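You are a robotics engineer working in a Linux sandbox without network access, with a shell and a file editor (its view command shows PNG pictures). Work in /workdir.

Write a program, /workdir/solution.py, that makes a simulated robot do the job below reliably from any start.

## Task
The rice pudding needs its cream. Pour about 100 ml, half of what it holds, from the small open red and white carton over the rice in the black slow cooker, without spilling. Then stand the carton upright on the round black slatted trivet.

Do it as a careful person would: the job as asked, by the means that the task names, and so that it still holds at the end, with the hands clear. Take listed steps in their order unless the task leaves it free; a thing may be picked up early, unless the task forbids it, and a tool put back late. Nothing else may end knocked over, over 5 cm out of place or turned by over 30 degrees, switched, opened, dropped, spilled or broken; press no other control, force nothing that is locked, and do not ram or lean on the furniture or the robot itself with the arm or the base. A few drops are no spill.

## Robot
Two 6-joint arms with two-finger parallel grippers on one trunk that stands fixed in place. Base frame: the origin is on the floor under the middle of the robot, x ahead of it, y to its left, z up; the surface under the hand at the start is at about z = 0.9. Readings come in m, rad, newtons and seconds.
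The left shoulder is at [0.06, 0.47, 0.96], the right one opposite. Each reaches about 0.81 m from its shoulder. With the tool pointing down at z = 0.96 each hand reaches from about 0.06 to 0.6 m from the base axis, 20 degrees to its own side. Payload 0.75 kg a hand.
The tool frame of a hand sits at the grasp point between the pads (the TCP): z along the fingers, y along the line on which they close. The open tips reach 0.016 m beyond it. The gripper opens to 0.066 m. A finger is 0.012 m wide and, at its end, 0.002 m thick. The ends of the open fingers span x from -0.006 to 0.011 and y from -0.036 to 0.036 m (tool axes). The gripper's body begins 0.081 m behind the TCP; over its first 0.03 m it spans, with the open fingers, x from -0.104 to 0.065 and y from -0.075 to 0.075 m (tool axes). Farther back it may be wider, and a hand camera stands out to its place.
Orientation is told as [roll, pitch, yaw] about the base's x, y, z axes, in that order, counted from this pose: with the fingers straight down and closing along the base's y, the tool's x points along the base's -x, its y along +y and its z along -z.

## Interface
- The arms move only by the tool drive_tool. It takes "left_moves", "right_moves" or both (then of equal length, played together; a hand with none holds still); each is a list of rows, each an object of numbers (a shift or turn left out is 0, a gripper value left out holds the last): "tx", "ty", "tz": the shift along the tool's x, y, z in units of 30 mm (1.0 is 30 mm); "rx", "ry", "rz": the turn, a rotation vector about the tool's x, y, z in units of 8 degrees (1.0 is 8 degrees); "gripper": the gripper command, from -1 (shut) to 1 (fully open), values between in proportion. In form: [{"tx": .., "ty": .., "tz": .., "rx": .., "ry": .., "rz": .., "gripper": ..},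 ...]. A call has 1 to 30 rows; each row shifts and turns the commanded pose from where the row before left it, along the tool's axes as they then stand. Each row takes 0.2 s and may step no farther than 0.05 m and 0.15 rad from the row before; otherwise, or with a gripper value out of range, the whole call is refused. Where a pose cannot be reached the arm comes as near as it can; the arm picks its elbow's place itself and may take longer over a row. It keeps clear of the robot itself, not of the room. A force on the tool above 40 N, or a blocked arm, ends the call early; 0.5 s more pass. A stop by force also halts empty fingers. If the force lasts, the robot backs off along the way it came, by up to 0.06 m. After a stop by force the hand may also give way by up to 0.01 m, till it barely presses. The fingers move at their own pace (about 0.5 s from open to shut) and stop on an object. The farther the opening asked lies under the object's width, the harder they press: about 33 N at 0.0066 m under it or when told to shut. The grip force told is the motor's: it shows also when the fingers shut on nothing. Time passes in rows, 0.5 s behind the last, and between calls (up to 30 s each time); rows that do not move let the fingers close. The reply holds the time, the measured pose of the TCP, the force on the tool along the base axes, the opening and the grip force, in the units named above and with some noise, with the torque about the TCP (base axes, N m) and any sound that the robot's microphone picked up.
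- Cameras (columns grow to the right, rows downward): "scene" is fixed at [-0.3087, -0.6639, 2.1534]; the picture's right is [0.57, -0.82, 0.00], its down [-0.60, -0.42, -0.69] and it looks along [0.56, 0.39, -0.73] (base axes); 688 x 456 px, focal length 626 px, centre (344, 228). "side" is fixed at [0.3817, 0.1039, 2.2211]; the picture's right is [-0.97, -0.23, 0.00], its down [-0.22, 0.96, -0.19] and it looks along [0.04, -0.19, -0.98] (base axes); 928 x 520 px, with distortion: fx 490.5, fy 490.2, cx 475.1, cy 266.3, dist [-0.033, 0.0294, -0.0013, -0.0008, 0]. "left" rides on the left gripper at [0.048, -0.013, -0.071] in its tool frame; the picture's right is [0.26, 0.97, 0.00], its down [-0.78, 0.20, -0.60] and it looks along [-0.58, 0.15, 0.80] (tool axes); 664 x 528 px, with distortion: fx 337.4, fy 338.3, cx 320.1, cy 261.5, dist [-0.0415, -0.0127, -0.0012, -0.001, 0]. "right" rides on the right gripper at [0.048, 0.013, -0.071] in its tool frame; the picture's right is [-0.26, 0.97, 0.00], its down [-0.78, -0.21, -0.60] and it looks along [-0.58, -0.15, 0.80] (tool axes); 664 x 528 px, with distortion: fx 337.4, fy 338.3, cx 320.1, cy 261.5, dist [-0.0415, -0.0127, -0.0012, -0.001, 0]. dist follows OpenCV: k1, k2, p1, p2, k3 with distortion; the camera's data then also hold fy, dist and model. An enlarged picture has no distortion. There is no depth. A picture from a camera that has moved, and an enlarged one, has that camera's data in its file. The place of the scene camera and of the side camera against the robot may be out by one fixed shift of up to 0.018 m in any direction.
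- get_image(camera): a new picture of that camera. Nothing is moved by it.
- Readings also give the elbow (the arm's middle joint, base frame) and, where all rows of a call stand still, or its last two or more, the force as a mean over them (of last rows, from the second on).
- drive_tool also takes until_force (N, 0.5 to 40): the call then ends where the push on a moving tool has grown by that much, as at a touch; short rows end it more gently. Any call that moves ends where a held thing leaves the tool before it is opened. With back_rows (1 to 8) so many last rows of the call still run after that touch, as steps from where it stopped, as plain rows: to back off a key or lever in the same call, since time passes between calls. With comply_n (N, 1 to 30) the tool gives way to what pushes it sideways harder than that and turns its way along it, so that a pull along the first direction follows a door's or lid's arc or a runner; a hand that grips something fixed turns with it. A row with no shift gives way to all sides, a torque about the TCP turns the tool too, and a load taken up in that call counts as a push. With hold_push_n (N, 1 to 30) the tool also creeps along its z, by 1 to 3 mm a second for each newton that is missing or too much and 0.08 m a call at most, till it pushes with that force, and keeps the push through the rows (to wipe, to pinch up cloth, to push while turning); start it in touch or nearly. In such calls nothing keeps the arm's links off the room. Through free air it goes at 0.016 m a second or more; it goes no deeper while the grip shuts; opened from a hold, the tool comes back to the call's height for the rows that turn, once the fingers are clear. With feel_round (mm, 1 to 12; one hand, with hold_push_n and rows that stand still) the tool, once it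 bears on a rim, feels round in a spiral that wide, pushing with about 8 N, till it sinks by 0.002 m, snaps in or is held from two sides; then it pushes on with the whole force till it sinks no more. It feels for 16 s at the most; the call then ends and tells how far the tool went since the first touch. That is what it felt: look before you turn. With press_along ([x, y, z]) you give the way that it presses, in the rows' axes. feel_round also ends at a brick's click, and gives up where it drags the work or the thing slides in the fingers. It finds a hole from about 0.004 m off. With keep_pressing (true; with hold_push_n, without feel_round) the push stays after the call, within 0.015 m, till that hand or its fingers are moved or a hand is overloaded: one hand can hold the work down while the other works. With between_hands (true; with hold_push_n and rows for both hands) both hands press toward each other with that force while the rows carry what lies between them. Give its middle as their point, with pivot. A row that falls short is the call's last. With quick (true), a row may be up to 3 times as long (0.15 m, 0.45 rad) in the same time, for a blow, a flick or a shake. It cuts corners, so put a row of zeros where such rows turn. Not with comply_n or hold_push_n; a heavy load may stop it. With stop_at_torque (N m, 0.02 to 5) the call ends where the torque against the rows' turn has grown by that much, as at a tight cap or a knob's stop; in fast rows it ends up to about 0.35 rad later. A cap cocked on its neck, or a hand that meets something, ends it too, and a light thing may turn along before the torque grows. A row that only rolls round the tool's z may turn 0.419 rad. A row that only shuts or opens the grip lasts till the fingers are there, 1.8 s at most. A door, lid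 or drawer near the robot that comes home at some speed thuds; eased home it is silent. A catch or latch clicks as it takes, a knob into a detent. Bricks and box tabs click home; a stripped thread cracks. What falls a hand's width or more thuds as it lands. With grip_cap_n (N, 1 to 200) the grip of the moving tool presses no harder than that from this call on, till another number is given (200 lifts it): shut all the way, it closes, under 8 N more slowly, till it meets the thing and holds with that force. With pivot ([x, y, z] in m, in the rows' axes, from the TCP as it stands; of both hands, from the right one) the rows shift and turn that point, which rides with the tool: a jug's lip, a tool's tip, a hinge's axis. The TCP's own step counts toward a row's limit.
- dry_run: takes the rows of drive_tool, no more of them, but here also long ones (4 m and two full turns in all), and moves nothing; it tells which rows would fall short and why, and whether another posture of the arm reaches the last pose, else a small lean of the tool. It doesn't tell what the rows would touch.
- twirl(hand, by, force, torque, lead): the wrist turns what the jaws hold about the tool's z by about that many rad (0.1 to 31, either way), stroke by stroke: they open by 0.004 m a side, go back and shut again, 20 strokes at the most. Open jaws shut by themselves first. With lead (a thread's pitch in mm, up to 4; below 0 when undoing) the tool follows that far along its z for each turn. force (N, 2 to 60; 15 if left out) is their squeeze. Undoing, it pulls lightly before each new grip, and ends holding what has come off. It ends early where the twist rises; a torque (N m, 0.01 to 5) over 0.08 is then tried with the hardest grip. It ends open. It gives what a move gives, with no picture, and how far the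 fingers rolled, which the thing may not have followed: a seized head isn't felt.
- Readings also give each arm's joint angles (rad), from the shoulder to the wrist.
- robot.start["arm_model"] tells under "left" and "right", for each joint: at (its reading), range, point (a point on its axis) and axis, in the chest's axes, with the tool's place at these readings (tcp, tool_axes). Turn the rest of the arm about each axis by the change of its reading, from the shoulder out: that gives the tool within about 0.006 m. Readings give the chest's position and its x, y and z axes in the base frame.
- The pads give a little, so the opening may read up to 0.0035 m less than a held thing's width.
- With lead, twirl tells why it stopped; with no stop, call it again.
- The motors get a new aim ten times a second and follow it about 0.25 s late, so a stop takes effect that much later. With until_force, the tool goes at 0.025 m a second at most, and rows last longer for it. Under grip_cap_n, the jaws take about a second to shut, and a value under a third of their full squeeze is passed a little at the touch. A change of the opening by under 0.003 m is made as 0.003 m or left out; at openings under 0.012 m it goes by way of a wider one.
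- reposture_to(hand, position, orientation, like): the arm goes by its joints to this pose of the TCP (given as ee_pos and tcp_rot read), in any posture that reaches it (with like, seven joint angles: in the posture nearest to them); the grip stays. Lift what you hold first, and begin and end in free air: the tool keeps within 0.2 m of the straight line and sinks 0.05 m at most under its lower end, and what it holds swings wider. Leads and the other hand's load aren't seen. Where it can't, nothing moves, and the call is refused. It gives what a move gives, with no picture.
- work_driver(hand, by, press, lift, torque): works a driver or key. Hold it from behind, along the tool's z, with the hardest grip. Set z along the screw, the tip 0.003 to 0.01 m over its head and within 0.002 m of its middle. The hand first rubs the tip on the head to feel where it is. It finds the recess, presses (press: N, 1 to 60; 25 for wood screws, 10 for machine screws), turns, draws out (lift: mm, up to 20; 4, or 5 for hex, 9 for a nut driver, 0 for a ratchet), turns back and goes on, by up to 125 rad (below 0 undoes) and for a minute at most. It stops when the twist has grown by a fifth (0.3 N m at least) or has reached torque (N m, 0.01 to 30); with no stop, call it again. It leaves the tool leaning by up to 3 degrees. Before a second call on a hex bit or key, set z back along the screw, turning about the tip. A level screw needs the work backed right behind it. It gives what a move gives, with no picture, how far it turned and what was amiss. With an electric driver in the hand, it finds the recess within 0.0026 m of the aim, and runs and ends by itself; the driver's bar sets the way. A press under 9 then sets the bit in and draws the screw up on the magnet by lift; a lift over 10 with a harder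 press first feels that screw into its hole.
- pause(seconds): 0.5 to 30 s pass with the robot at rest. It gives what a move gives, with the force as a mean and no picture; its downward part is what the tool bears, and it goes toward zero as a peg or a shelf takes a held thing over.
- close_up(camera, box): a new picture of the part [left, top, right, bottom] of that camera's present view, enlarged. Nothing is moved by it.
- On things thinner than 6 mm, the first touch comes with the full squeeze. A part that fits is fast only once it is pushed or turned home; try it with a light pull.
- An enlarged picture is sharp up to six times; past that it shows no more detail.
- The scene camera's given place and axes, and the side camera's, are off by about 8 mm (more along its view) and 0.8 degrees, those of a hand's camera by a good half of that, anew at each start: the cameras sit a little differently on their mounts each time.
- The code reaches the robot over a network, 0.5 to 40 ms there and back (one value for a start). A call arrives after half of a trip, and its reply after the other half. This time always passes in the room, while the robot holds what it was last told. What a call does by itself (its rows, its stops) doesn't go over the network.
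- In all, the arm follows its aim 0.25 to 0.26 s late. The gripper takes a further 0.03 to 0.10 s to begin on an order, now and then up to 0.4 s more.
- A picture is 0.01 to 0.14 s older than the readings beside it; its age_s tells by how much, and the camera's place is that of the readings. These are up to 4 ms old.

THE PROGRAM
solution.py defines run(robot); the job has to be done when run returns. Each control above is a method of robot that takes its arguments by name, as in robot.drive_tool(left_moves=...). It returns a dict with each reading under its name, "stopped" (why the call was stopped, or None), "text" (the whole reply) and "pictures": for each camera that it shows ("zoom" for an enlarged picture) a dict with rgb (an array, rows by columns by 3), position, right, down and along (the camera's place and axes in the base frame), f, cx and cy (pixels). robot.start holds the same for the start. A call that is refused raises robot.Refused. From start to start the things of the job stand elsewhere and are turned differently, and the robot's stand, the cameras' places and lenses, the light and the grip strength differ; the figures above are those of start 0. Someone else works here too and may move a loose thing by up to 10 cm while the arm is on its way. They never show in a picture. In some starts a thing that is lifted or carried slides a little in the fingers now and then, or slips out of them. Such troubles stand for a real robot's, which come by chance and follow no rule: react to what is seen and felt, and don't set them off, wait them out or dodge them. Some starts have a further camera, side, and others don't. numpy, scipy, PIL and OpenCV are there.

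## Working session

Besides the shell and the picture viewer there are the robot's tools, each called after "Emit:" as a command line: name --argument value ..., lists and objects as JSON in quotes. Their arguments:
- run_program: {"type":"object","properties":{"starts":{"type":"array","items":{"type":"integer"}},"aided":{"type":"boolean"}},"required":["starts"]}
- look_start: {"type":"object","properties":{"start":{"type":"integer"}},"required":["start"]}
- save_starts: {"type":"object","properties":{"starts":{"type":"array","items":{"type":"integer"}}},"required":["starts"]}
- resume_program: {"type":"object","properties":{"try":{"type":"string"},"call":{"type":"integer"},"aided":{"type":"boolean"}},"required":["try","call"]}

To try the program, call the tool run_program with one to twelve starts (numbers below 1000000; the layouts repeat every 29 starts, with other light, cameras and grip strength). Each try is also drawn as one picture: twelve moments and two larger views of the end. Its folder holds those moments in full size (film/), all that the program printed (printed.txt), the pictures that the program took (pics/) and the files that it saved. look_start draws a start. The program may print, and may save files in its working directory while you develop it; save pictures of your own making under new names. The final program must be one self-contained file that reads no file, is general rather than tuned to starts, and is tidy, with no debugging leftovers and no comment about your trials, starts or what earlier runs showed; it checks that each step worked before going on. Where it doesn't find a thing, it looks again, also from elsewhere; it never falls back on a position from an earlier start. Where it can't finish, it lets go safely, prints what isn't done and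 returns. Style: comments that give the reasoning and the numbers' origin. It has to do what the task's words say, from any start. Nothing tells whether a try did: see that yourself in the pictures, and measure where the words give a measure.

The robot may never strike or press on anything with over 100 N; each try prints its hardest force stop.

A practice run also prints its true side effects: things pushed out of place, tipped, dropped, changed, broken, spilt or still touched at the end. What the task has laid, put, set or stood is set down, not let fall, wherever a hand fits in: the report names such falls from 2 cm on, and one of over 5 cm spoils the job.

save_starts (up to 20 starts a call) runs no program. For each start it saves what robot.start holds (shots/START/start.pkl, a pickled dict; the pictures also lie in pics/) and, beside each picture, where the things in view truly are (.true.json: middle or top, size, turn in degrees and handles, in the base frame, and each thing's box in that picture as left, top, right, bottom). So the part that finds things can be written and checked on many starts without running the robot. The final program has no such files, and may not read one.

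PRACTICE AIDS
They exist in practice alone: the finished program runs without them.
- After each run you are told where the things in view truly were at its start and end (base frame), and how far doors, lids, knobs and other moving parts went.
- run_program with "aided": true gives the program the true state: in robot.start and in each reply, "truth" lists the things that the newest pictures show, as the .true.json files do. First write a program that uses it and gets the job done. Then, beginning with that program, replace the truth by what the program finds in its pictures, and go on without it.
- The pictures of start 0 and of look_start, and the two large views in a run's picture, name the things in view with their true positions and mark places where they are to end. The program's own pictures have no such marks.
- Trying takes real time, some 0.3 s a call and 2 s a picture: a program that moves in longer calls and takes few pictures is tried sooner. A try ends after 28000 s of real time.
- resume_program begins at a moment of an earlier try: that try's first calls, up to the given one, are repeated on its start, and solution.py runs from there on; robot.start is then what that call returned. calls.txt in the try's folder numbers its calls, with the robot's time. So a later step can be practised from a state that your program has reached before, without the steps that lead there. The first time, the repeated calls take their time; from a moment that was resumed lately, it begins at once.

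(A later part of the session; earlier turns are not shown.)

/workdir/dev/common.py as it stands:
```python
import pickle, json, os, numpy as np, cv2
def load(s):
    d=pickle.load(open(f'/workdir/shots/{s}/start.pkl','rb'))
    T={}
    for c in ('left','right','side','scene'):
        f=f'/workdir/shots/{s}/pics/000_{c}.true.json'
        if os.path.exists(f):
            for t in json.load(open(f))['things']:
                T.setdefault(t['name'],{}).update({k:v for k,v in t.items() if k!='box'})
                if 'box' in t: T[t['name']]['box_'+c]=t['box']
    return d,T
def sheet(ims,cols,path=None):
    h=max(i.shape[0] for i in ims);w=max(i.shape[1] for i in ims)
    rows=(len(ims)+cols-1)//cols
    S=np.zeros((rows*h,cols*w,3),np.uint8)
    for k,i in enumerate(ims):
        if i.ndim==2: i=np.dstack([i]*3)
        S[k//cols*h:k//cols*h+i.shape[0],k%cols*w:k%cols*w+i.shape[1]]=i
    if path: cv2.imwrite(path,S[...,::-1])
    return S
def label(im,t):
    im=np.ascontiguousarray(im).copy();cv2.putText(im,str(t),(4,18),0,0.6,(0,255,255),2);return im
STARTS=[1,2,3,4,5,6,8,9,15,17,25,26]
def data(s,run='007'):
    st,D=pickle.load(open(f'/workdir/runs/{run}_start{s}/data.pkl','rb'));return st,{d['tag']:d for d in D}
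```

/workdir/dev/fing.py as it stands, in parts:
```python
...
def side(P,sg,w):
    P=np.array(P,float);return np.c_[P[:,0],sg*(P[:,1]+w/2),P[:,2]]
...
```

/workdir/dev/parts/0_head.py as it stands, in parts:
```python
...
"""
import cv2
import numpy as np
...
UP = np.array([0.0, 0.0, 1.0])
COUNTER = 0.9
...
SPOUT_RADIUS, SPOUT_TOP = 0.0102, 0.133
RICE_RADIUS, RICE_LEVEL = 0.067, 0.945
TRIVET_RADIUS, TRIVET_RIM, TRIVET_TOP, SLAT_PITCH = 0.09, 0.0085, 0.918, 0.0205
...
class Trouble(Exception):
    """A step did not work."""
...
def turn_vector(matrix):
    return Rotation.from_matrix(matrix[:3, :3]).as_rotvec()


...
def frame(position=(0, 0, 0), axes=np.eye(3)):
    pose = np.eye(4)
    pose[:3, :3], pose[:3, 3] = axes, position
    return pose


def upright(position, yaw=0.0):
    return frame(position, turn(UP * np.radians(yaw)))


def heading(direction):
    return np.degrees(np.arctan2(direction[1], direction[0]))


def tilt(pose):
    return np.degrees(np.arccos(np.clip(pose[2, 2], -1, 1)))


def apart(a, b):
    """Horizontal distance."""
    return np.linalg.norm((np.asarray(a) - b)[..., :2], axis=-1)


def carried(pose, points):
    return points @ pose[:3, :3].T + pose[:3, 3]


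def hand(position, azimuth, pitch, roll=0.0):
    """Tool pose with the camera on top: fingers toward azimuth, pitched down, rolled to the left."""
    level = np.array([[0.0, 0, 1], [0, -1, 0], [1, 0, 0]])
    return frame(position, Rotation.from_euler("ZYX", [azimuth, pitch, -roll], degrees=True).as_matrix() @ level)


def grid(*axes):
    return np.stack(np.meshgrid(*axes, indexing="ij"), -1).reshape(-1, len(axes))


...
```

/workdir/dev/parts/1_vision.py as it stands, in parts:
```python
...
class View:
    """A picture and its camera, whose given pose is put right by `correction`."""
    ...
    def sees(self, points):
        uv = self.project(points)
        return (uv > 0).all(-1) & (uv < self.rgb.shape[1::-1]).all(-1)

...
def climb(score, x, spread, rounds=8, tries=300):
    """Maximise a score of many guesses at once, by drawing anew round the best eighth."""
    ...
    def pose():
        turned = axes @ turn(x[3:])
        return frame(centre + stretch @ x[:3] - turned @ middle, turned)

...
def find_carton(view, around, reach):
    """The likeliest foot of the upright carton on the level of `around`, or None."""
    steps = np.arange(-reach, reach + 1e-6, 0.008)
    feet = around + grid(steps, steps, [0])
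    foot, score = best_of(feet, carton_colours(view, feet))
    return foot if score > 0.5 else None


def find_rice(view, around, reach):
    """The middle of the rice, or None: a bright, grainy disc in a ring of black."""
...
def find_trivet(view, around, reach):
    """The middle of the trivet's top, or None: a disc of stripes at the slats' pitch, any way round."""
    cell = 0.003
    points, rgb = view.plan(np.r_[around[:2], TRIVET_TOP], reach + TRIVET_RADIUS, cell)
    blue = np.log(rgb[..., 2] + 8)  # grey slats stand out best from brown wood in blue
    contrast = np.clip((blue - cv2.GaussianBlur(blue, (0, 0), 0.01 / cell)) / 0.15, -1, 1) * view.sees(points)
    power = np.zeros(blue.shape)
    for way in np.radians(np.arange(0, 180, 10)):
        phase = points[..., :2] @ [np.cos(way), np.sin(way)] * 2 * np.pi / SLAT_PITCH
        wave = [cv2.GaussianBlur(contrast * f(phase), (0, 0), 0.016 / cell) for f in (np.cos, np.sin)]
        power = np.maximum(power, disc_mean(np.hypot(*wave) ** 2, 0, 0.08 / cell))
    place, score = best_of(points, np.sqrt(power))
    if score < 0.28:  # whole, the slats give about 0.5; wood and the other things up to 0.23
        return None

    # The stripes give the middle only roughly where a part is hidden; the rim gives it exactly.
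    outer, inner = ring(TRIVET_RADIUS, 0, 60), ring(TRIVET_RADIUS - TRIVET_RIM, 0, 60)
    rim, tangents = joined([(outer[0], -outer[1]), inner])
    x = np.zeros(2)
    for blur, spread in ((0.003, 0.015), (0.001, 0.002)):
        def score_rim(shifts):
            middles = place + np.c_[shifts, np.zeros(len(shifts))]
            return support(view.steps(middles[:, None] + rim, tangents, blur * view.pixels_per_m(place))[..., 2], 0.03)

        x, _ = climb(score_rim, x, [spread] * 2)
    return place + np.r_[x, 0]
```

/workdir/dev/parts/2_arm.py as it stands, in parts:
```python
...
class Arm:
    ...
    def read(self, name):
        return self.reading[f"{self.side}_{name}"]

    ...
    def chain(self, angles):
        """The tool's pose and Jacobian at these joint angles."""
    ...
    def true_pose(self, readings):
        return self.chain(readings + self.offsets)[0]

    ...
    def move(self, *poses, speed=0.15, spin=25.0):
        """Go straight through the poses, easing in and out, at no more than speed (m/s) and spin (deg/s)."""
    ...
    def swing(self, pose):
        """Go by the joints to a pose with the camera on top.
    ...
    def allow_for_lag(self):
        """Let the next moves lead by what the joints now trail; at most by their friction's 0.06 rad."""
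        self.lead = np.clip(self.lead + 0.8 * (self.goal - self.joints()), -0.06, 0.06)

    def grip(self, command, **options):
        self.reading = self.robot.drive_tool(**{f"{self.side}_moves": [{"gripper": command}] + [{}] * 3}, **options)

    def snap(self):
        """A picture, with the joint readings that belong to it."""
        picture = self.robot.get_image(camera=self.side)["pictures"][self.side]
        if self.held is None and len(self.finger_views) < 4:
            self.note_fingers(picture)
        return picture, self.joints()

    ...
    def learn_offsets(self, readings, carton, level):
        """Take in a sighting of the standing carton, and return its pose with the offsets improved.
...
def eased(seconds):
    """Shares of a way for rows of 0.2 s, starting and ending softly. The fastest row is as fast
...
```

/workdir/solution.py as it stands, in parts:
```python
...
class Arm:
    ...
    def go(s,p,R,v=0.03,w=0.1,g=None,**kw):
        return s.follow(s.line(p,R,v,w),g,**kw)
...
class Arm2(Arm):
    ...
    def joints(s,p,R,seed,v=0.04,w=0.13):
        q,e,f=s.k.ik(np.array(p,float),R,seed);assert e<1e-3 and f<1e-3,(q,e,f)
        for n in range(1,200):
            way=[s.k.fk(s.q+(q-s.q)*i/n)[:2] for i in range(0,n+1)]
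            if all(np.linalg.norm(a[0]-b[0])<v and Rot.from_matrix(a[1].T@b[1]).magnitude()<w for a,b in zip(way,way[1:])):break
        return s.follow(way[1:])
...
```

```bash
cd /workdir/dev/parts && python3 - <<'E'
s=open('1_vision.py').read()
s=s.replace('''        x, _ = climb(score_rim, x, [spread] * 2)
    return place + np.r_[x, 0]
''','''        x, quality = climb(score_rim, x, [spread] * 2)
    place = place + np.r_[x, 0]
    return place if view.sees(place + rim).all() else None
''')
open('1_vision.py','w').write(s)
E
cat > 3_steps.py <<'E'
# ------------------------------------------------------------------------------------- looking

MIDDLE, REACH = np.array([0.5, 0.0, COUNTER]), 0.6  # the part of the counter that the arms reach


def fixed_views(robot):
    for camera in ("scene", "side"):
        if camera in robot.start["pictures"]:
            yield View(robot.get_image(camera=camera)["pictures"][camera])


def look_down_at(arm, place, height=1.26, back=0.15):
    """A picture of a place from above all that stands on the counter (the spoon's handle, at 1.15,
    is the highest). The place shows just beyond the fingertips."""
    azimuth = heading(place - arm.points[0]) + 12
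    ahead = upright(np.r_[place[:2], height], azimuth)
    arm.swing(ahead @ hand([-back, 0, 0], 0, 45, 15))
    return arm.snap()


def search(arm, finder, places):
    """Every place that `finder` makes out: first in the fixed cameras, then with the hand's
    camera over the given places."""
    views = itertools.chain(fixed_views(arm.robot), (arm.view(look_down_at(arm, np.array(p))) for p in places))
    for view in views:
        found = finder(view, MIDDLE, REACH)
        if found is not None:
            yield found


def locate_rice(arm):
    """A shot of the rice. The cooker's wall often hides it from the fixed cameras, so the hand
    looks along the back of the counter; a find counts when a second look, aimed at it, agrees."""
    for y in (-0.4, -0.6, -0.2, 0.0):
        place = np.array([0.72, y, RICE_LEVEL])
        first = find_rice(arm.view(look_down_at(arm, place)), place, 0.3)
        if first is not None and apart(first, arm.points[0]) < 0.8:
            shot = look_down_at(arm, first, height=1.23, back=0.17)
            second = find_rice(arm.view(shot), first, 0.05)
            if second is not None and apart(first, second) < 0.04:
                return shot, second
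    raise Trouble("the rice in the slow cooker was not found")


def locate_trivet(arm):
    for place in search(arm, find_trivet, [(0.4, 0.25), (0.4, 0.0), (0.4, 0.5)]):
        return place
    raise Trouble("the trivet was not found")


def sight_carton(arm, expected, level=COUNTER):
    """The pose of the standing carton within 0.15 m of where it is expected, or None."""
    shot = arm.snap()
    view = arm.view(shot)
    foot = find_carton(view, np.r_[expected[:2, 3], level], 0.15)
    if foot is None:
        return None
    fits = [fit_carton(view, upright(foot, yaw)) for yaw in range(0, 180, 30)] + [fit_carton(view, expected, slack=0.005)]
    carton, quality = max(fits, key=lambda fit: fit[1])
    if quality < 0.4 or tilt(carton) > 15:  # a true fit has 0.5 to 0.7
        return None
    return arm.learn_offsets(shot[1], carton, level)


# ---------------------------------------------------------------------------- taking and setting

# Tool poses against the carton, on the way in to the grip. The grip is as low, and the tool as
# level, as the bracket under the gripper allows: it then clears the counter by 24 mm. At the last
# stop before it, the tips are 15 mm short of the carton.
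WAY_IN = [hand([-0.16, 0, 0.26], 0, 38), hand([-0.10, 0, 0.16], 0, 22), hand([-0.058, 0, 0.11], 0, 22)]
GRIP = hand([0, 0, 0.09], 0, 22)
GRIP_FORCE = 18  # N; holds the 2 N carton on its side without denting it


def facing(carton, azimuth):
    """The carton's pose, turned by quarters so that its x points most nearly along azimuth."""
    return carton @ upright(0, 90 * round((azimuth - heading(carton[:3, 0])) / 90))


def line_up(arm, carton, level):
    """Come in stop by stop, looking anew at each; return the carton's pose once the open fingers
    are squarely before it."""
    # With the camera on top, the last joint allows the quarter turn left of the arm's own bearing.
    azimuth = heading(carton[:3, 3] - arm.points[0]) + 50
    stop = 0
    for _ in range(10):
        face = facing(carton, azimuth)
        if stop == 0:
            arm.swing(face @ WAY_IN[0])
        else:
            arm.move(face @ WAY_IN[stop], speed=0.1)
        seen = sight_carton(arm, carton, level)
        if seen is None:
            break
        moved = apart(seen[:3, 3], carton[:3, 3]) > 0.025
        carton, face = seen, facing(seen, azimuth)
        miss = np.linalg.inv(face @ WAY_IN[stop]) @ arm.pose()
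        if moved:
            arm.move(frame(arm.pose()[:3, 3] + UP * (0.15 if stop else 0), arm.pose()[:3, :3]))
            stop = 0
            continue
        if stop:
            arm.allow_for_lag()
        if stop == 2 and abs(miss[1, 3]) < 0.003 and abs(turn_vector(miss)[0]) < np.radians(2.5):
            return carton
        stop = min(stop + 1, 2)
    raise Trouble(f"the {arm.side} hand could not line up with the carton")


def check_hold(arm):
    """See that the carton is still in the fingers, and how it now sits in them. Returns the view."""
    if arm.read("grip_width") < 0.045:  # it reads about 0.054 on the carton
        arm.held = None
        raise Trouble(f"the carton is not in the {arm.side} hand")
    view, tool = arm.view(arm.snap()), arm.pose()
    carton, quality = fit_carton(view, tool @ arm.held, slack=0.005, lean=(0.06, 0.06, 0.03))
    arm.held = np.linalg.inv(tool) @ carton
    return view


def standing(arm, foot, azimuth):
    """The tool pose that has the held carton upright on `foot`, with the fingers along azimuth."""
    face = np.linalg.inv(arm.held)
    return upright(foot, azimuth - heading(face[:3, 2])) @ face


def let_go(arm, carton):
    """Open, and draw back the way the hand came in."""
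    face = facing(carton, heading(arm.pose()[:3, 2]))
    arm.grip(1)
    arm.held = None
    arm.move(face @ WAY_IN[2], speed=0.05)
    arm.move(face @ WAY_IN[1], face @ WAY_IN[0])


def pick_up(arm, carton, level=COUNTER):
    """Grip the carton and lift it by 0.03 m. Returns where it stood."""
    carton = line_up(arm, carton, level)
    face = facing(carton, heading(arm.pose()[:3, 2]))
    arm.move(face @ GRIP, speed=0.04)
    arm.grip(-1, grip_cap_n=GRIP_FORCE)
    arm.held = np.linalg.inv(arm.pose()) @ carton
    check_hold(arm)
    arm.move(frame(UP * 0.04) @ arm.true_pose(arm.goal), speed=0.04)
    check_hold(arm)
    return carton


def set_down(arm, foot, azimuth):
    """Lower the carton onto `foot` from just above, and let go."""
    for height in (0.02, 0.006):
        check_hold(arm)
        arm.move(standing(arm, foot + UP * height, azimuth), speed=0.04)
        arm.allow_for_lag()
    # Aiming 4 mm too deep covers the error in height; the soft joints make that a light push.
    arm.move(standing(arm, foot - UP * 0.004, azimuth), speed=0.015)
    carton = arm.pose() @ arm.held
    let_go(arm, carton)
    return carton


E
cat > 4_pour.py <<'E'
# ------------------------------------------------------------------------------------- pouring

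def pouring_way(arm, rice):
    """Tool poses from before the cooker to the one that pours, rolled short of the first drop."""
    azimuth = heading(rice - arm.points[0]) - 2
    spout = carried(hand(0, azimuth, 15, 88) @ arm.held, UP * SPOUT_TOP)
    outward = upright(0, azimuth)
    tcp = np.r_[(rice + carried(outward, np.array([-0.03, -0.012, 0])) - spout)[:2], 0]
    return [hand(tcp + carried(outward, np.array([-back, 0, z])), azimuth + yaw, pitch, roll)
            for back, z, yaw, pitch, roll in ((0.27, 1.21, 15, 22, 10), (0.15, 1.21, 5, 17, 25), (0.07, 1.20, 0, 15, 45), (0, 1.175, 0, 15, 60))]


def roll_to(arm, wanted):
    """Tip the carton to this tilt with the last joint alone; the others would stick and slip."""
    roll = np.zeros(6)
    for _ in range(4):
        roll[5] -= np.radians(wanted - tilt(arm.true_pose(arm.goal + roll) @ arm.held))
    arm.drive(arm.goal + np.outer(eased(abs(np.degrees(roll[5])) / 10), roll))


def pour(arm, rice):
    way = pouring_way(arm, rice)
    arm.move(frame(np.r_[arm.pose()[:2, 3], 1.13], arm.pose()[:3, :3]), way[0])
    check_hold(arm)
    arm.move(*way[1:], speed=0.08, spin=15)
    check_hold(arm)
    for t in range(68, 93, 2):
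        roll_to(arm, t)
        check_hold(arm)
    for _ in range(4):
        arm.reading = arm.robot.pause(seconds=3)
        check_hold(arm)
    roll_to(arm, 60)
    arm.allow_for_lag()
    arm.move(*(frame(UP * 0.02) @ pose for pose in way[::-1]), speed=0.08, spin=15)
    check_hold(arm)


E
cat > 5_run.py <<'E'
# ------------------------------------------------------------------------------------- the job

def run(robot):
    right, left = Arm(robot, "right"), Arm(robot, "left")
    rice_shot, rice = locate_rice(right)
    for foot in search(right, find_carton, [(0.4, -0.1), (0.4, -0.4), (0.4, 0.1)]):
        look_down_at(right, foot)
        carton = sight_carton(right, upright(foot))
        if carton is not None:
            break
    carton = pick_up(right, carton)
    pour(right, find_rice(right.view(rice_shot), rice, 0.06))
    trivet = locate_trivet(left)
    spot = np.array([0.36, min(trivet[1] - 0.18, 0.0), COUNTER])
    right.move(standing(right, spot + UP * 0.12, 75), standing(right, spot + UP * 0.04, 75))
    carton = set_down(right, spot, 75)
    carton = sight_carton(right, carton)
    right.move(hand([0.42, -0.12, 1.24], 90, 32, 15))
    seen = find_trivet(right.view(right.snap()), trivet, 0.15)
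    way = seen - carton[:3, 3]
    look_down_at(left, carton[:3, 3], height=1.2)
    start = pick_up(left, sight_carton(left, carton))
    goal = start[:3, 3] + way - [0.02, 0, 0]
    left.move(standing(left, np.r_[start[:2, 3], TRIVET_TOP + 0.04], -15))
    left.move(standing(left, goal + UP * 0.035, 0), speed=0.08)
    right.snap()
    carton = set_down(left, goal, 0)
    sight_carton(left, carton, TRIVET_TOP)
    right.snap()
E
sed -i 's/^import cv2$/import itertools\n\nimport cv2/' 0_head.py
cd ..; cat > harness.py <<'E'


# ---- practice harness
import pickle as _pk, traceback as _tb, sys as _sys
_run=run;_LOG=[];_F=None;_ROB=None
np.set_printoptions(suppress=True,linewidth=200)
def log(*a):print(*a,file=_F,flush=True)
def _truth():return _ROB.T.get('heavy cream carton')
class _Rob:
    def __init__(s,r):s._r=r;s.start=r.start;s.Refused=getattr(r,'Refused',Exception);s.n=0;s.T={};s.t=0
    def __getattr__(s,n):
        def f(**k):
            r=getattr(s._r,n)(**k);s.n+=1;s.T.update({t['name']:t for t in r.get('truth') or []});s.t=r.get('time',s.t)
            _LOG.append(('call',s.n,n,k,{a:b for a,b in r.items() if a!='text'}))
            if r.get('stopped') or 'sound' in r.get('text','') or 'short' in r.get('text',''):log('   !!',s.n,r.get('stopped'),[l for l in r['text'].split('\n') if 'sound' in l or 'short' in l])
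            return r
        return f
_drive=Arm.drive
def _d(s,path,**k):
    try:_drive(s,path,**k)
    finally:
        g=s.true_pose(path[-1]);p=s.pose()
        log(f'{_ROB.n:3d} t{_ROB.t:6.1f} {s.side[0]} n{len(path):2d} goal',g[:3,3].round(3),'err',((p-g)[:3,3]*1000).round(),np.degrees(turn_vector(p@np.linalg.inv(g))).round(1),'q',s.goal.round(2),'F',round(float(np.linalg.norm(s.read('ft_force')))),'w',s.read('grip_width'),s.read('grasp_force'))
Arm.drive=_d
_fit=fit_carton;_Q=[]
def fit_carton(*a,**k):
    r=_fit(*a,**k);_Q.append(r[1]);return r
_ch=check_hold
def check_hold(arm,*a,**k):
    _Q.clear();r=_ch(arm,*a,**k);c=arm.pose()@arm.held;t=_truth();g=np.linalg.inv(arm.held)
    log(f'{_ROB.n:3d}    hold q{max(_Q):.2f} tcp',(g[:3,3]*1000).round(1),'pitch %.1f'%np.degrees(np.arcsin(-g[2,2])),'side %.1f'%np.degrees(g[2,1]),'tilt %.1f'%tilt(c),'foot',c[:3,3].round(3),('TRUE',t['tilt'],((carried(c,UP*.0665)-t['centre'])*1000).round()) if t else '')
    _LOG.append(('hold',_ROB.n,arm.side,arm.held,arm.pose(),arm.camera_shift,arm.offsets,arm.joints(),_ROB.t));return r
_sc=sight_carton
def sight_carton(arm,*a,**k):
    _Q.clear();c=_sc(arm,*a,**k);t=_truth()
    log(f'{_ROB.n:3d}    sight q{max(_Q+[0]):.2f}',None if c is None else (c[:3,3].round(4),round(heading(c[:3,0]),1),round(tilt(c),1)),'off',np.degrees(arm.offsets).round(1),'cam',(arm.camera_shift*1000).round(1));return c
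def _wrap(n):
    f=globals()[n]
    def g(*a,**k):
        r=f(*a,**k);log('      ',n,None if r is None else np.round(r,3));return r
    globals()[n]=g
for _n in('find_rice','find_trivet'):_wrap(_n)
def run(robot):
    global _F,_ROB
    _F=open('log.txt','w');_ROB=_Rob(robot)
    try:_run(_ROB)
    except Exception:
        log(_tb.format_exc());print(_tb.format_exc()[-300:])
    _pk.dump((robot.start,_LOG),open('data.pkl','wb'))
E
cat > mk2.sh <<'E'
# usage: mk2.sh [extra.py ...]  -> solution.py with harness;  mk2.sh final -> clean
cd /workdir/dev
if [ "$1" = final ]; then cat parts/*.py > ../solution.py; else cat parts/*.py "$@" harness.py > ../solution.py; fi
E
cat > fake2.py <<'E'
"kinematic dry run: ideal arm, finders replaced by truth; prints clearance to a rough obstacle model"
import sys;sys.path.insert(0,'/workdir')
from common import *
import solution as S
from solution import *
def dry(n,verbose,shift=(0,0)):
    st,T=load(n);C=np.array(T['heavy cream carton']['centre'])*[1,1,0]+[0,0,.9];K=np.array(T['stoneware crock']['centre']);Tv=np.array(T['trivet']['centre'])*[1,1,0]+[0,0,.918];yc=C[1]
    W=dict(carton=upright(C+[*shift,0]));worst={};elb=[9,9];arms={}
    def line(a,b,r):return np.c_[np.linspace(a,b,25),np.full(25,r)]
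    def circ(c,rx,ry,z,r):a=np.linspace(0,6.28,120);return np.c_[c[0]+rx*np.cos(a),c[1]+ry*np.sin(a),np.full(120,z),np.full(120,r)]
    O=dict(rim=np.vstack([circ(K,.138-d,.195-d,1.08,.005) for d in(0,.012,.025)]),spoon=line([.58,K[1]+.07,1.145],[.8,K[1]+.06,.95],.009),jug=circ([.62,K[1]-.206],.055,.055,1.082,.005),jar=circ([.594,K[1]+.12],.04,.04,1.058,.005),
      shaker=line([.566,yc-.044,.9],[.566,yc-.044,.955],.018),bowl=circ([.611,yc+.076],.118,.118,1.04,.006),handle=line([.41,yc+.235,1.05],[.5,yc+.16,1.05],.011),lid=circ([.33,yc-.2],.008,.008,.906,.005),trivet=np.vstack([circ(Tv,r,r,.914,.004) for r in(.086,.06,.03)]))
    body=np.vstack([grid([-.04,0,.04],np.linspace(-.075,.075,7),[-.081,-.11]),grid([-.104,-.07,.065],[-.022,.022],[-.081,-.11]),grid([-.006,.011],[-.036,.036],[.016,-.02]),grid([-.04,.04],[-.04,.04],[-.15,-.2,-.24])])
    box=grid([-.028,0,.028],[-.028,0,.028],np.linspace(0,.12,6))
    class R:
        start=st;Refused=Exception
        def get_image(s,camera):return st
        def pause(s,**k):return s.r
        def drive_tool(s,**k):
            for h in('left','right'):
                for w in k.get(h+'_moves',[]):
                    assert np.linalg.norm([w.get(x,0) for x in('tx','ty','tz')])*.03<.05 and np.linalg.norm([w.get(x,0) for x in('rx','ry','rz')])*np.radians(8)<.15,w
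            return s.r
    rob=R();rob.r={k:(np.array(v) if 'joint angles' in k else v) for k,v in st.items()};rob.r['stopped']=None;rob.r['left_grip_width']=rob.r['right_grip_width']=.054
    def drive(a,path,**k):
        arms[a.side]=a;_d0(a,path,**k);a.reading[a.side+'_joint angles'][a.JOINTS]=path[-1];m={}
        for q in path:
            P=a.chain(q)[0];pts=carried(P,body);m['counter']=min(m.get('counter',9),pts[:,2].min()-.9)
            if a.held is None and W.get('free',1):O['carton']=np.c_[carried(W['carton'],box),np.zeros(len(box))]
            else:O.pop('carton',None)
            if a.held is not None:W['carton']=P@a.held
            for nm,o in O.items():
                pp=pts if a.held is None or nm=='trivet' else np.vstack([pts,carried(P@a.held,box)])
                m[nm]=min(m.get(nm,9),(np.linalg.norm(pp[:,None]-o[:,:3],axis=2)-o[:,3]).min())
            i=a.side=='left';elb[i]=min(elb[i],q[2]);m['j7']=min(m.get('j7',9),(3.05-abs(q[5]))/10)
        for k,v in m.items():worst[k]=min(worst.get(k,9),v)
        if verbose:print(a.side[0],len(path),a.pose()[:3,3].round(3),path[-1].round(2),'elb',round(min(q[2] for q in path),2),{k:round(v*1000) for k,v in m.items() if v<.04})
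    S.Arm.drive=drive;S.Arm.note_fingers=lambda *a:0
    S.find_rice=lambda *a:K*[1,1,0]+[.01,-.025,.945];S.find_trivet=lambda *a:Tv;S.find_carton=lambda *a:W['carton'][:3,3]
    S.sight_carton=lambda *a:upright(W['carton'][:3,3],heading(W['carton'][:3,0]));S.check_hold=lambda a,**k:a.view(a.snap())
    for k,v in HOOK.items():setattr(S,k,v(W))
    S.log=lambda *a:0
    (S._run if hasattr(S,'_run') else S.run)(rob)
    print(n,'yc',yc,'elbow',np.round(elb,2),{k:round(v*1000) for k,v in worst.items() if v<.04})
_d0=getattr(S,'_drive',S.Arm.drive);HOOK={}
if __name__=='__main__':
    for n in map(int,sys.argv[1:]):dry(n,len(sys.argv)==2)
E
sh mk2.sh; python3 fake2.py 1
```

```text
r 28 [ 0.577 -0.446  1.26 ] [-0.05  0.26  0.73  0.26  1.41  2.57] elb 0.73 {}
r 3 [ 0.604 -0.393  1.23 ] [0.05 0.33 0.73 0.26 1.34 2.55] elb 0.73 {}
r 14 [ 0.331 -0.138  1.26 ] [ 0.75 -0.1   1.2   0.3   1.31  2.5 ] elb 0.73 {}
r 5 [ 0.39 -0.16  1.16] [0.43 0.02 1.47 0.84 1.29 1.91] elb 1.23 {}
r 8 [ 0.39 -0.1   1.06] [0.51 0.14 1.82 1.36 0.98 1.35] elb 1.5 {}
r 5 [ 0.39  -0.058  1.01 ] [0.6  0.28 1.81 1.48 0.87 1.21] elb 1.81 {'carton': 15}
r 10 [ 0.39 -0.    0.99] [0.71 0.41 1.67 1.53 0.78 1.22] elb 1.67 {'counter': 24, 'carton': 8}
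r 7 [ 0.39 -0.    1.03] [0.71 0.35 1.62 1.42 0.79 1.38] elb 1.62 {'counter': 26}
r 24 [ 0.488 -0.424  1.21 ] [-0.12 -0.32  1.82  0.85  0.71  2.03] elb 1.4 {}
r 25 [ 0.754 -0.379  1.175] [0.12 0.56 0.85 0.13 0.42 1.96] elb 0.85 {'rim': 25, 'jug': 33}
r 8 [ 0.754 -0.379  1.175] [0.12 0.56 0.85 0.13 0.42 1.75] elb 0.85 {'rim': 25}
r 3 [ 0.754 -0.379  1.175] [0.12 0.56 0.85 0.13 0.42 1.72] elb 0.85 {'rim': 29}
r 3 [ 0.754 -0.379  1.175] [0.12 0.56 0.85 0.13 0.42 1.68] elb 0.85 {'rim': 31}
r 3 [ 0.754 -0.379  1.175] [0.12 0.56 0.85 0.13 0.42 1.64] elb 0.85 {'rim': 32}
r 3 [ 0.754 -0.379  1.175] [0.12 0.56 0.85 0.13 0.42 1.6 ] elb 0.85 {'rim': 33}
r 3 [ 0.754 -0.379  1.175] [0.12 0.56 0.85 0.13 0.42 1.56] elb 0.85 {'rim': 34}
r 3 [ 0.754 -0.379  1.175] [0.12 0.56 0.85 0.13 0.42 1.52] elb 0.85 {'rim': 35}
r 3 [ 0.754 -0.379  1.175] [0.12 0.56 0.85 0.13 0.42 1.49] elb 0.85 {'rim': 36}
r 3 [ 0.754 -0.379  1.175] [0.12 0.56 0.85 0.13 0.42 1.45] elb 0.85 {'rim': 37}
r 3 [ 0.754 -0.379  1.175] [0.12 0.56 0.85 0.13 0.42 1.41] elb 0.85 {'rim': 38}
r 3 [ 0.754 -0.379  1.175] [0.12 0.56 0.85 0.13 0.42 1.37] elb 0.85 {'rim': 37}
r 3 [ 0.754 -0.379  1.175] [0.12 0.56 0.85 0.13 0.42 1.33] elb 0.85 {'rim': 35}
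r 3 [ 0.754 -0.379  1.175] [0.12 0.56 0.85 0.13 0.42 1.29] elb 0.85 {'rim': 34}
r 23 [ 0.754 -0.379  1.175] [0.12 0.56 0.85 0.13 0.42 1.9 ] elb 0.85 {'rim': 25}
r 27 [ 0.488 -0.424  1.23 ] [-0.12 -0.31  1.75  0.79  0.75  2.1 ] elb 0.75 {'rim': 26}
r 24 [ 0.36 -0.    1.03] [0.86 0.2  1.84 1.69 0.42 1.26] elb 1.71 {}
r 4 [ 0.36 -0.    1.01] [0.86 0.23 1.87 1.82 0.43 1.11] elb 1.85 {}
r 3 [ 0.36  -0.     0.996] [0.86 0.26 1.89 1.91 0.44 1.02] elb 1.88 {'counter': 30}
r 5 [ 0.36  -0.     0.986] [0.86 0.28 1.9  1.97 0.45 0.95] elb 1.89 {'counter': 20}
r 8 [ 0.345 -0.056  1.006] [0.78 0.1  2.09 1.89 0.51 1.  ] elb 1.91 {'counter': 21, 'lid': 35, 'carton': 9}
r 8 [ 0.319 -0.155  1.156] [ 0.64 -0.29  1.81  0.65  0.94  2.27] elb 1.81 {'lid': 38, 'carton': 18}
r 8 [ 0.42 -0.12  1.24] [0.46 0.21 1.   0.88 1.4  1.86] elb 1.0 {}
l 37 [0.255 0.107 1.2  ] [ 1.22 -0.23  1.55 -0.33  1.11 -2.42] elb 1.55 {}
l 6 [0.205 0.041 1.156] [ 1.59  0.1   1.38 -0.88  1.43 -1.79] elb 1.38 {}
l 8 [0.263 0.026 1.056] [ 1.51  0.2   1.75 -1.31  1.15 -1.31] elb 1.41 {}
l 5 [0.304 0.015 1.006] [ 1.41  0.32  1.76 -1.4   1.03 -1.19] elb 1.75 {'counter': 40, 'carton': 15}
l 10 [0.36  0.    0.986] [ 1.29  0.43  1.66 -1.46  0.93 -1.2 ] elb 1.66 {'counter': 20, 'carton': 8}
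l 7 [0.36  0.    1.026] [ 1.29  0.37  1.61 -1.38  0.94 -1.34] elb 1.61 {'counter': 22}
l 3 [0.36  0.    1.048] [ 1.29  0.34  1.57 -1.33  0.96 -1.42] elb 1.57 {}
l 23 [0.337 0.274 1.043] [ 1.13 -0.35  2.42 -1.41  1.02 -1.2 ] elb 1.58 {'handle': 27}
l 3 [0.337 0.274 1.028] [ 1.13 -0.32  2.45 -1.45  1.01 -1.13] elb 2.43 {'handle': 36}
l 3 [0.337 0.274 1.014] [ 1.13 -0.28  2.48 -1.48  1.   -1.06] elb 2.46 {'handle': 35}
l 5 [0.337 0.274 1.004] [ 1.13 -0.26  2.5  -1.51  1.   -1.  ] elb 2.48 {'counter': 38, 'handle': 36}
l 8 [0.279 0.274 1.024] [ 1.4  -0.37  2.51 -1.32  1.23 -1.08] elb 2.5 {'counter': 39, 'carton': 9}
l 8 [0.177 0.274 1.174] [ 1.77 -0.52  1.93 -0.92  1.83 -1.57] elb 1.93 {'carton': 18}
1 yc 0.0 elbow [0.73 1.38] {'counter': 20, 'rim': 25, 'jug': 33, 'handle': 27, 'lid': 35, 'carton': 8}
```

```bash
cd /workdir; python3 - <<'E'
import re,glob,numpy as np
o=[]
for f in sorted(glob.glob('runs/00[3-7]*/printed.txt')):
    L=open(f).read().split('\n')
    for a,b in zip(L,L[1:]):
        if a.startswith('t ') and b.startswith('      q'):
            F=eval(re.search(r' F (\[.*?\])',a).group(1));q=[float(x) for x in re.findall(r'\[(.*?)\]',b)[0].split()]
            o.append((q[2],np.linalg.norm(F),f[5:16],a[-30:] if 'None' not in a else ''))
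for lo in np.arange(.5,1.4,.1):
    s=[x for x in o if lo<=x[0]<lo+.1]
    if s:print(round(lo,1),len(s),np.percentile([x[1] for x in s],[50,90,100]).round(),max(s,key=lambda x:x[1]))
print([x for x in o if x[3]])
E
grep -h -i 'stop\|force' runs/003*/calls.txt runs/004*/calls.txt | cut -c1-200 | head; grep -v None runs/003*/printed.txt | cut -c1-220 | tail -5;  grep -v None runs/004*/printed.txt | grep '^t '| cut -c1-220 | tail -5
```

```text
0.8 7 [25. 29. 30.] (0.81, np.float64(29.535402485830456), '007_start8/', '')
1.0 34 [23. 29. 31.] (1.05, np.float64(30.74247875497355), '005_start0/', '')
1.1 30 [20. 26. 28.] (1.13, np.float64(27.732111351283734), '005_start0/', '')
1.2 3 [18. 19. 19.] (1.25, np.float64(19.330804432304415), '007_start6/', '')
1.3 7 [13. 22. 22.] (1.39, np.float64(22.48221519334783), '006_start0/', '')
[(1.4, np.float64(8.598837130682265), '005_start0/', 'd pose is now the measured one')]
right joints allow a turn about the tool's z of: [4.363, -1.571]
chest position: [-0.0, -0.0, 0.9602]
chest axes: [[1.0, 0.0, 0.0], [0.0, 1.0, 0.0], [0.0, 0.0, 1.0]] dict_keys(['stopped', 'text', 'time', 'left_ee_pos', 'left_tcp_rot', 'left_ft_force', 'left_torque', 'left_grip_width', 'left_grasp_force', 'left_joint angl
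taken dict_keys(['stopped', 'text', 'taken', 'truth', 'pictures'])
[{'name': 'heavy cream carton', 'centre': [0.39, -0.05, 0.966], 'size': [0.057, 0.057, 0.133], 'yaw': -90.0, 'tilt': 0, 'foot_top_z': [0.9, 1.033]}, {'name': 'stoneware crock', 'centre': [0.75, -0.35, 1.008], 'size': [0.
t 84.2 cmd [ 0.7646 -0.4344  1.21  ] err mm [-69.3  16.    6.9] deg [38.6 13.6 -1.2] F [-30.0, -2.3, -21.2] [-0.06, -0.38, -0.02] w 0.0549 12.7 stopped in row 9 (right hand): the force on the tool passed its limit at 40 
t 88.4 cmd [ 0.7654 -0.4374  1.2085] err mm [-58.8  16.  -22.4] deg [39.2 15.7 -2.2] F [-5.7, -1.0, -4.3] [-0.09, -0.33, 0.03] w 0.0549 12.9 stopped in row 2 (right hand): the force on the tool passed its limit at 40 N (
```

```bash
cd /workdir/dev; python3 - <<'E'
s=open('parts/4_pour.py').read()
a=s.index('    azimuth = heading(rice');b=s.index('def roll_to')
s=s[:a]+'''    bearing = heading(rice - arm.points[0])
    outward = upright(0, bearing)
    landing = rice + carried(outward, np.array([-0.035, 0, 0]))
    throw = carried(hand(0, bearing - 20, 10, 88) @ arm.held, UP * (SPOUT_TOP + 0.025))
    tcp = np.r_[(landing - throw)[:2], 0]
    return [hand(tcp + carried(outward, np.array([-back, left, z])), bearing + yaw, pitch, roll)
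            for back, left, z, yaw, pitch, roll in ((0.26, 0.03, 1.21, 15, 22, 15), (0.15, 0.02, 1.21, 0, 18, 35), (0.07, 0.01, 1.195, -12, 13, 50), (0, 0, 1.18, -20, 10, 60))]


'''+s[b:]
s=s.replace("frame(UP * 0.02) @ pose for pose in way[::-1]","frame(UP * 0.015) @ pose for pose in way[-2::-1]")
open('parts/4_pour.py','w').write(s)
s=open('parts/3_steps.py').read()
s=s.replace("def look_down_at(arm, place, height=1.26, back=0.15):","def look_down_at(arm, place, height=1.24, back=0.2):").replace("hand([-back, 0, 0], 0, 45, 15)","hand([-back, 0, 0], 0, 36, 15)").replace("look_down_at(arm, first, height=1.23, back=0.17)","look_down_at(arm, first)")
open('parts/3_steps.py','w').write(s)
s=open('parts/5_run.py').read()
s=s.replace("hand([0.42, -0.12, 1.24], 90, 32, 15)","hand([0.40, -0.13, 1.23], 90, 28, 15)")
open('parts/5_run.py','w').write(s)
E
sh mk2.sh; python3 fake2.py 1 | head -12;  python3 fake2.py 1 | tail -1; python3 fake2.py 0 2 4 6 11 13 25 26
```

```text
r 29 [ 0.53  -0.462  1.24 ] [-0.13 -0.08  1.34  0.42  1.04  2.38] elb 1.34 {}
r 3 [ 0.577 -0.405  1.24 ] [-0.    0.1   1.12  0.38  1.06  2.43] elb 1.12 {}
r 13 [ 0.312 -0.184  1.24 ] [ 0.63 -0.36  1.61  0.49  1.08  2.3 ] elb 1.13 {}
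r 4 [ 0.39 -0.16  1.16] [0.43 0.02 1.47 0.84 1.29 1.91] elb 1.47 {}
r 8 [ 0.39 -0.1   1.06] [0.51 0.14 1.82 1.36 0.98 1.35] elb 1.5 {}
r 5 [ 0.39  -0.058  1.01 ] [0.6  0.28 1.81 1.48 0.87 1.21] elb 1.81 {'carton': 15}
r 10 [ 0.39 -0.    0.99] [0.71 0.41 1.67 1.53 0.78 1.22] elb 1.67 {'counter': 24, 'carton': 8}
r 7 [ 0.39 -0.    1.03] [0.71 0.35 1.62 1.42 0.79 1.38] elb 1.62 {'counter': 26}
r 24 [ 0.48  -0.421  1.21 ] [-0.14 -0.33  1.83  0.89  0.74  1.9 ] elb 1.41 {}
r 24 [ 0.48  -0.421  1.21 ] [-0.14 -0.33  1.83  0.89  0.74  1.9 ] elb 1.41 {}Traceback (most recent call last):
  File "/workdir/dev/fake2.py", line 47, in <module>
    for n in map(int,sys.argv[1:]):dry(n,len(sys.argv)==2)
                                   ~~~^^^^^^^^^^^^^^^^^^^^
  File "/workdir/dev/fake2.py", line 43, in dry
    (S._run if hasattr(S,'_run') else S.run)(rob)
    ~~~~~~~~~~~~~~~~~~~~~~~~~~~~~~~~~~~~~~~~^^^^^
  File "/workdir/solution.py", line 697, in run
    pour(right, find_rice(right.view(rice_shot), rice, 0.06))
    ~~~~^^^^^^^^^^^^^^^^^^^^^^^^^^^^^^^^^^^^^^^^^^^^^^^^^^^^^
  File "/workdir/solution.py", line 672, in pour
    arm.move(*way[1:], speed=0.08, spin=15)
    ~~~~~~~~^^^^^^^^^^^^^^^^^^^^^^^^^^^^^^^
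  File "/workdir/solution.py", line 415, in move
    path.append(self.solve(frame(poses[i][:3, 3] + shift, turn(rotation) @ poses[i][:3, :3]), path[-1]))
                ~~~~~~~~~~^^^^^^^^^^^^^^^^^^^^^^^^^^^^^^^^^^^^^^^^^^^^^^^^^^^^^^^^^^^^^^^^^^^^^^^^^^^^^
  File "/workdir/solution.py", line 387, in solve
    raise Trouble(f"the {self.side} hand cannot reach {pose[:3, 3].round(2)}")
solution.Trouble: the right hand cannot reach [ 0.72 -0.4   1.19]
Traceback (most recent call last):
  File "/workdir/dev/fake2.py", line 47, in <module>
    for n in map(int,sys.argv[1:]):dry(n,len(sys.argv)==2)
                                   ~~~^^^^^^^^^^^^^^^^^^^^
  File "/workdir/dev/fake2.py", line 43, in dry
    (S._run if hasattr(S,'_run') else S.run)(rob)
    ~~~~~~~~~~~~~~~~~~~~~~~~~~~~~~~~~~~~~~~~^^^^^
  File "/workdir/solution.py", line 697, in run
    pour(right, find_rice(right.view(rice_shot), rice, 0.06))
    ~~~~^^^^^^^^^^^^^^^^^^^^^^^^^^^^^^^^^^^^^^^^^^^^^^^^^^^^^
  File "/workdir/solution.py", line 672, in pour
    arm.move(*way[1:], speed=0.08, spin=15)
    ~~~~~~~~^^^^^^^^^^^^^^^^^^^^^^^^^^^^^^^
  File "/workdir/solution.py", line 415, in move
    path.append(self.solve(frame(poses[i][:3, 3] + shift, turn(rotation) @ poses[i][:3, :3]), path[-1]))
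                ~~~~~~~~~~^^^^^^^^^^^^^^^^^^^^^^^^^^^^^^^^^^^^^^^^^^^^^^^^^^^^^^^^^^^^^^^^^^^^^^^^^^^^^
  File "/workdir/solution.py", line 387, in solve
    raise Trouble(f"the {self.side} hand cannot reach {pose[:3, 3].round(2)}")
solution.Trouble: the right hand cannot reach [ 0.72 -0.4   1.19]
Traceback (most recent call last):
  File "/workdir/dev/fake2.py", line 47, in <module>
    for n in map(int,sys.argv[1:]):dry(n,len(sys.argv)==2)
                                   ~~~^^^^^^^^^^^^^^^^^^^^
  File "/workdir/dev/fake2.py", line 43, in dry
    (S._run if hasattr(S,'_run') else S.run)(rob)
    ~~~~~~~~~~~~~~~~~~~~~~~~~~~~~~~~~~~~~~~~^^^^^
  File "/workdir/solution.py", line 697, in run
    pour(right, find_rice(right.view(rice_shot), rice, 0.06))
    ~~~~^^^^^^^^^^^^^^^^^^^^^^^^^^^^^^^^^^^^^^^^^^^^^^^^^^^^^
  File "/workdir/solution.py", line 672, in pour
    arm.move(*way[1:], speed=0.08, spin=15)
    ~~~~~~~~^^^^^^^^^^^^^^^^^^^^^^^^^^^^^^^
  File "/workdir/solution.py", line 415, in move
    path.append(self.solve(frame(poses[i][:3, 3] + shift, turn(rotation) @ poses[i][:3, :3]), path[-1]))
                ~~~~~~~~~~^^^^^^^^^^^^^^^^^^^^^^^^^^^^^^^^^^^^^^^^^^^^^^^^^^^^^^^^^^^^^^^^^^^^^^^^^^^^^
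  File "/workdir/solution.py", line 387, in solve
    raise Trouble(f"the {self.side} hand cannot reach {pose[:3, 3].round(2)}")
solution.Trouble: the right hand cannot reach [ 0.7  -0.45  1.19]
```

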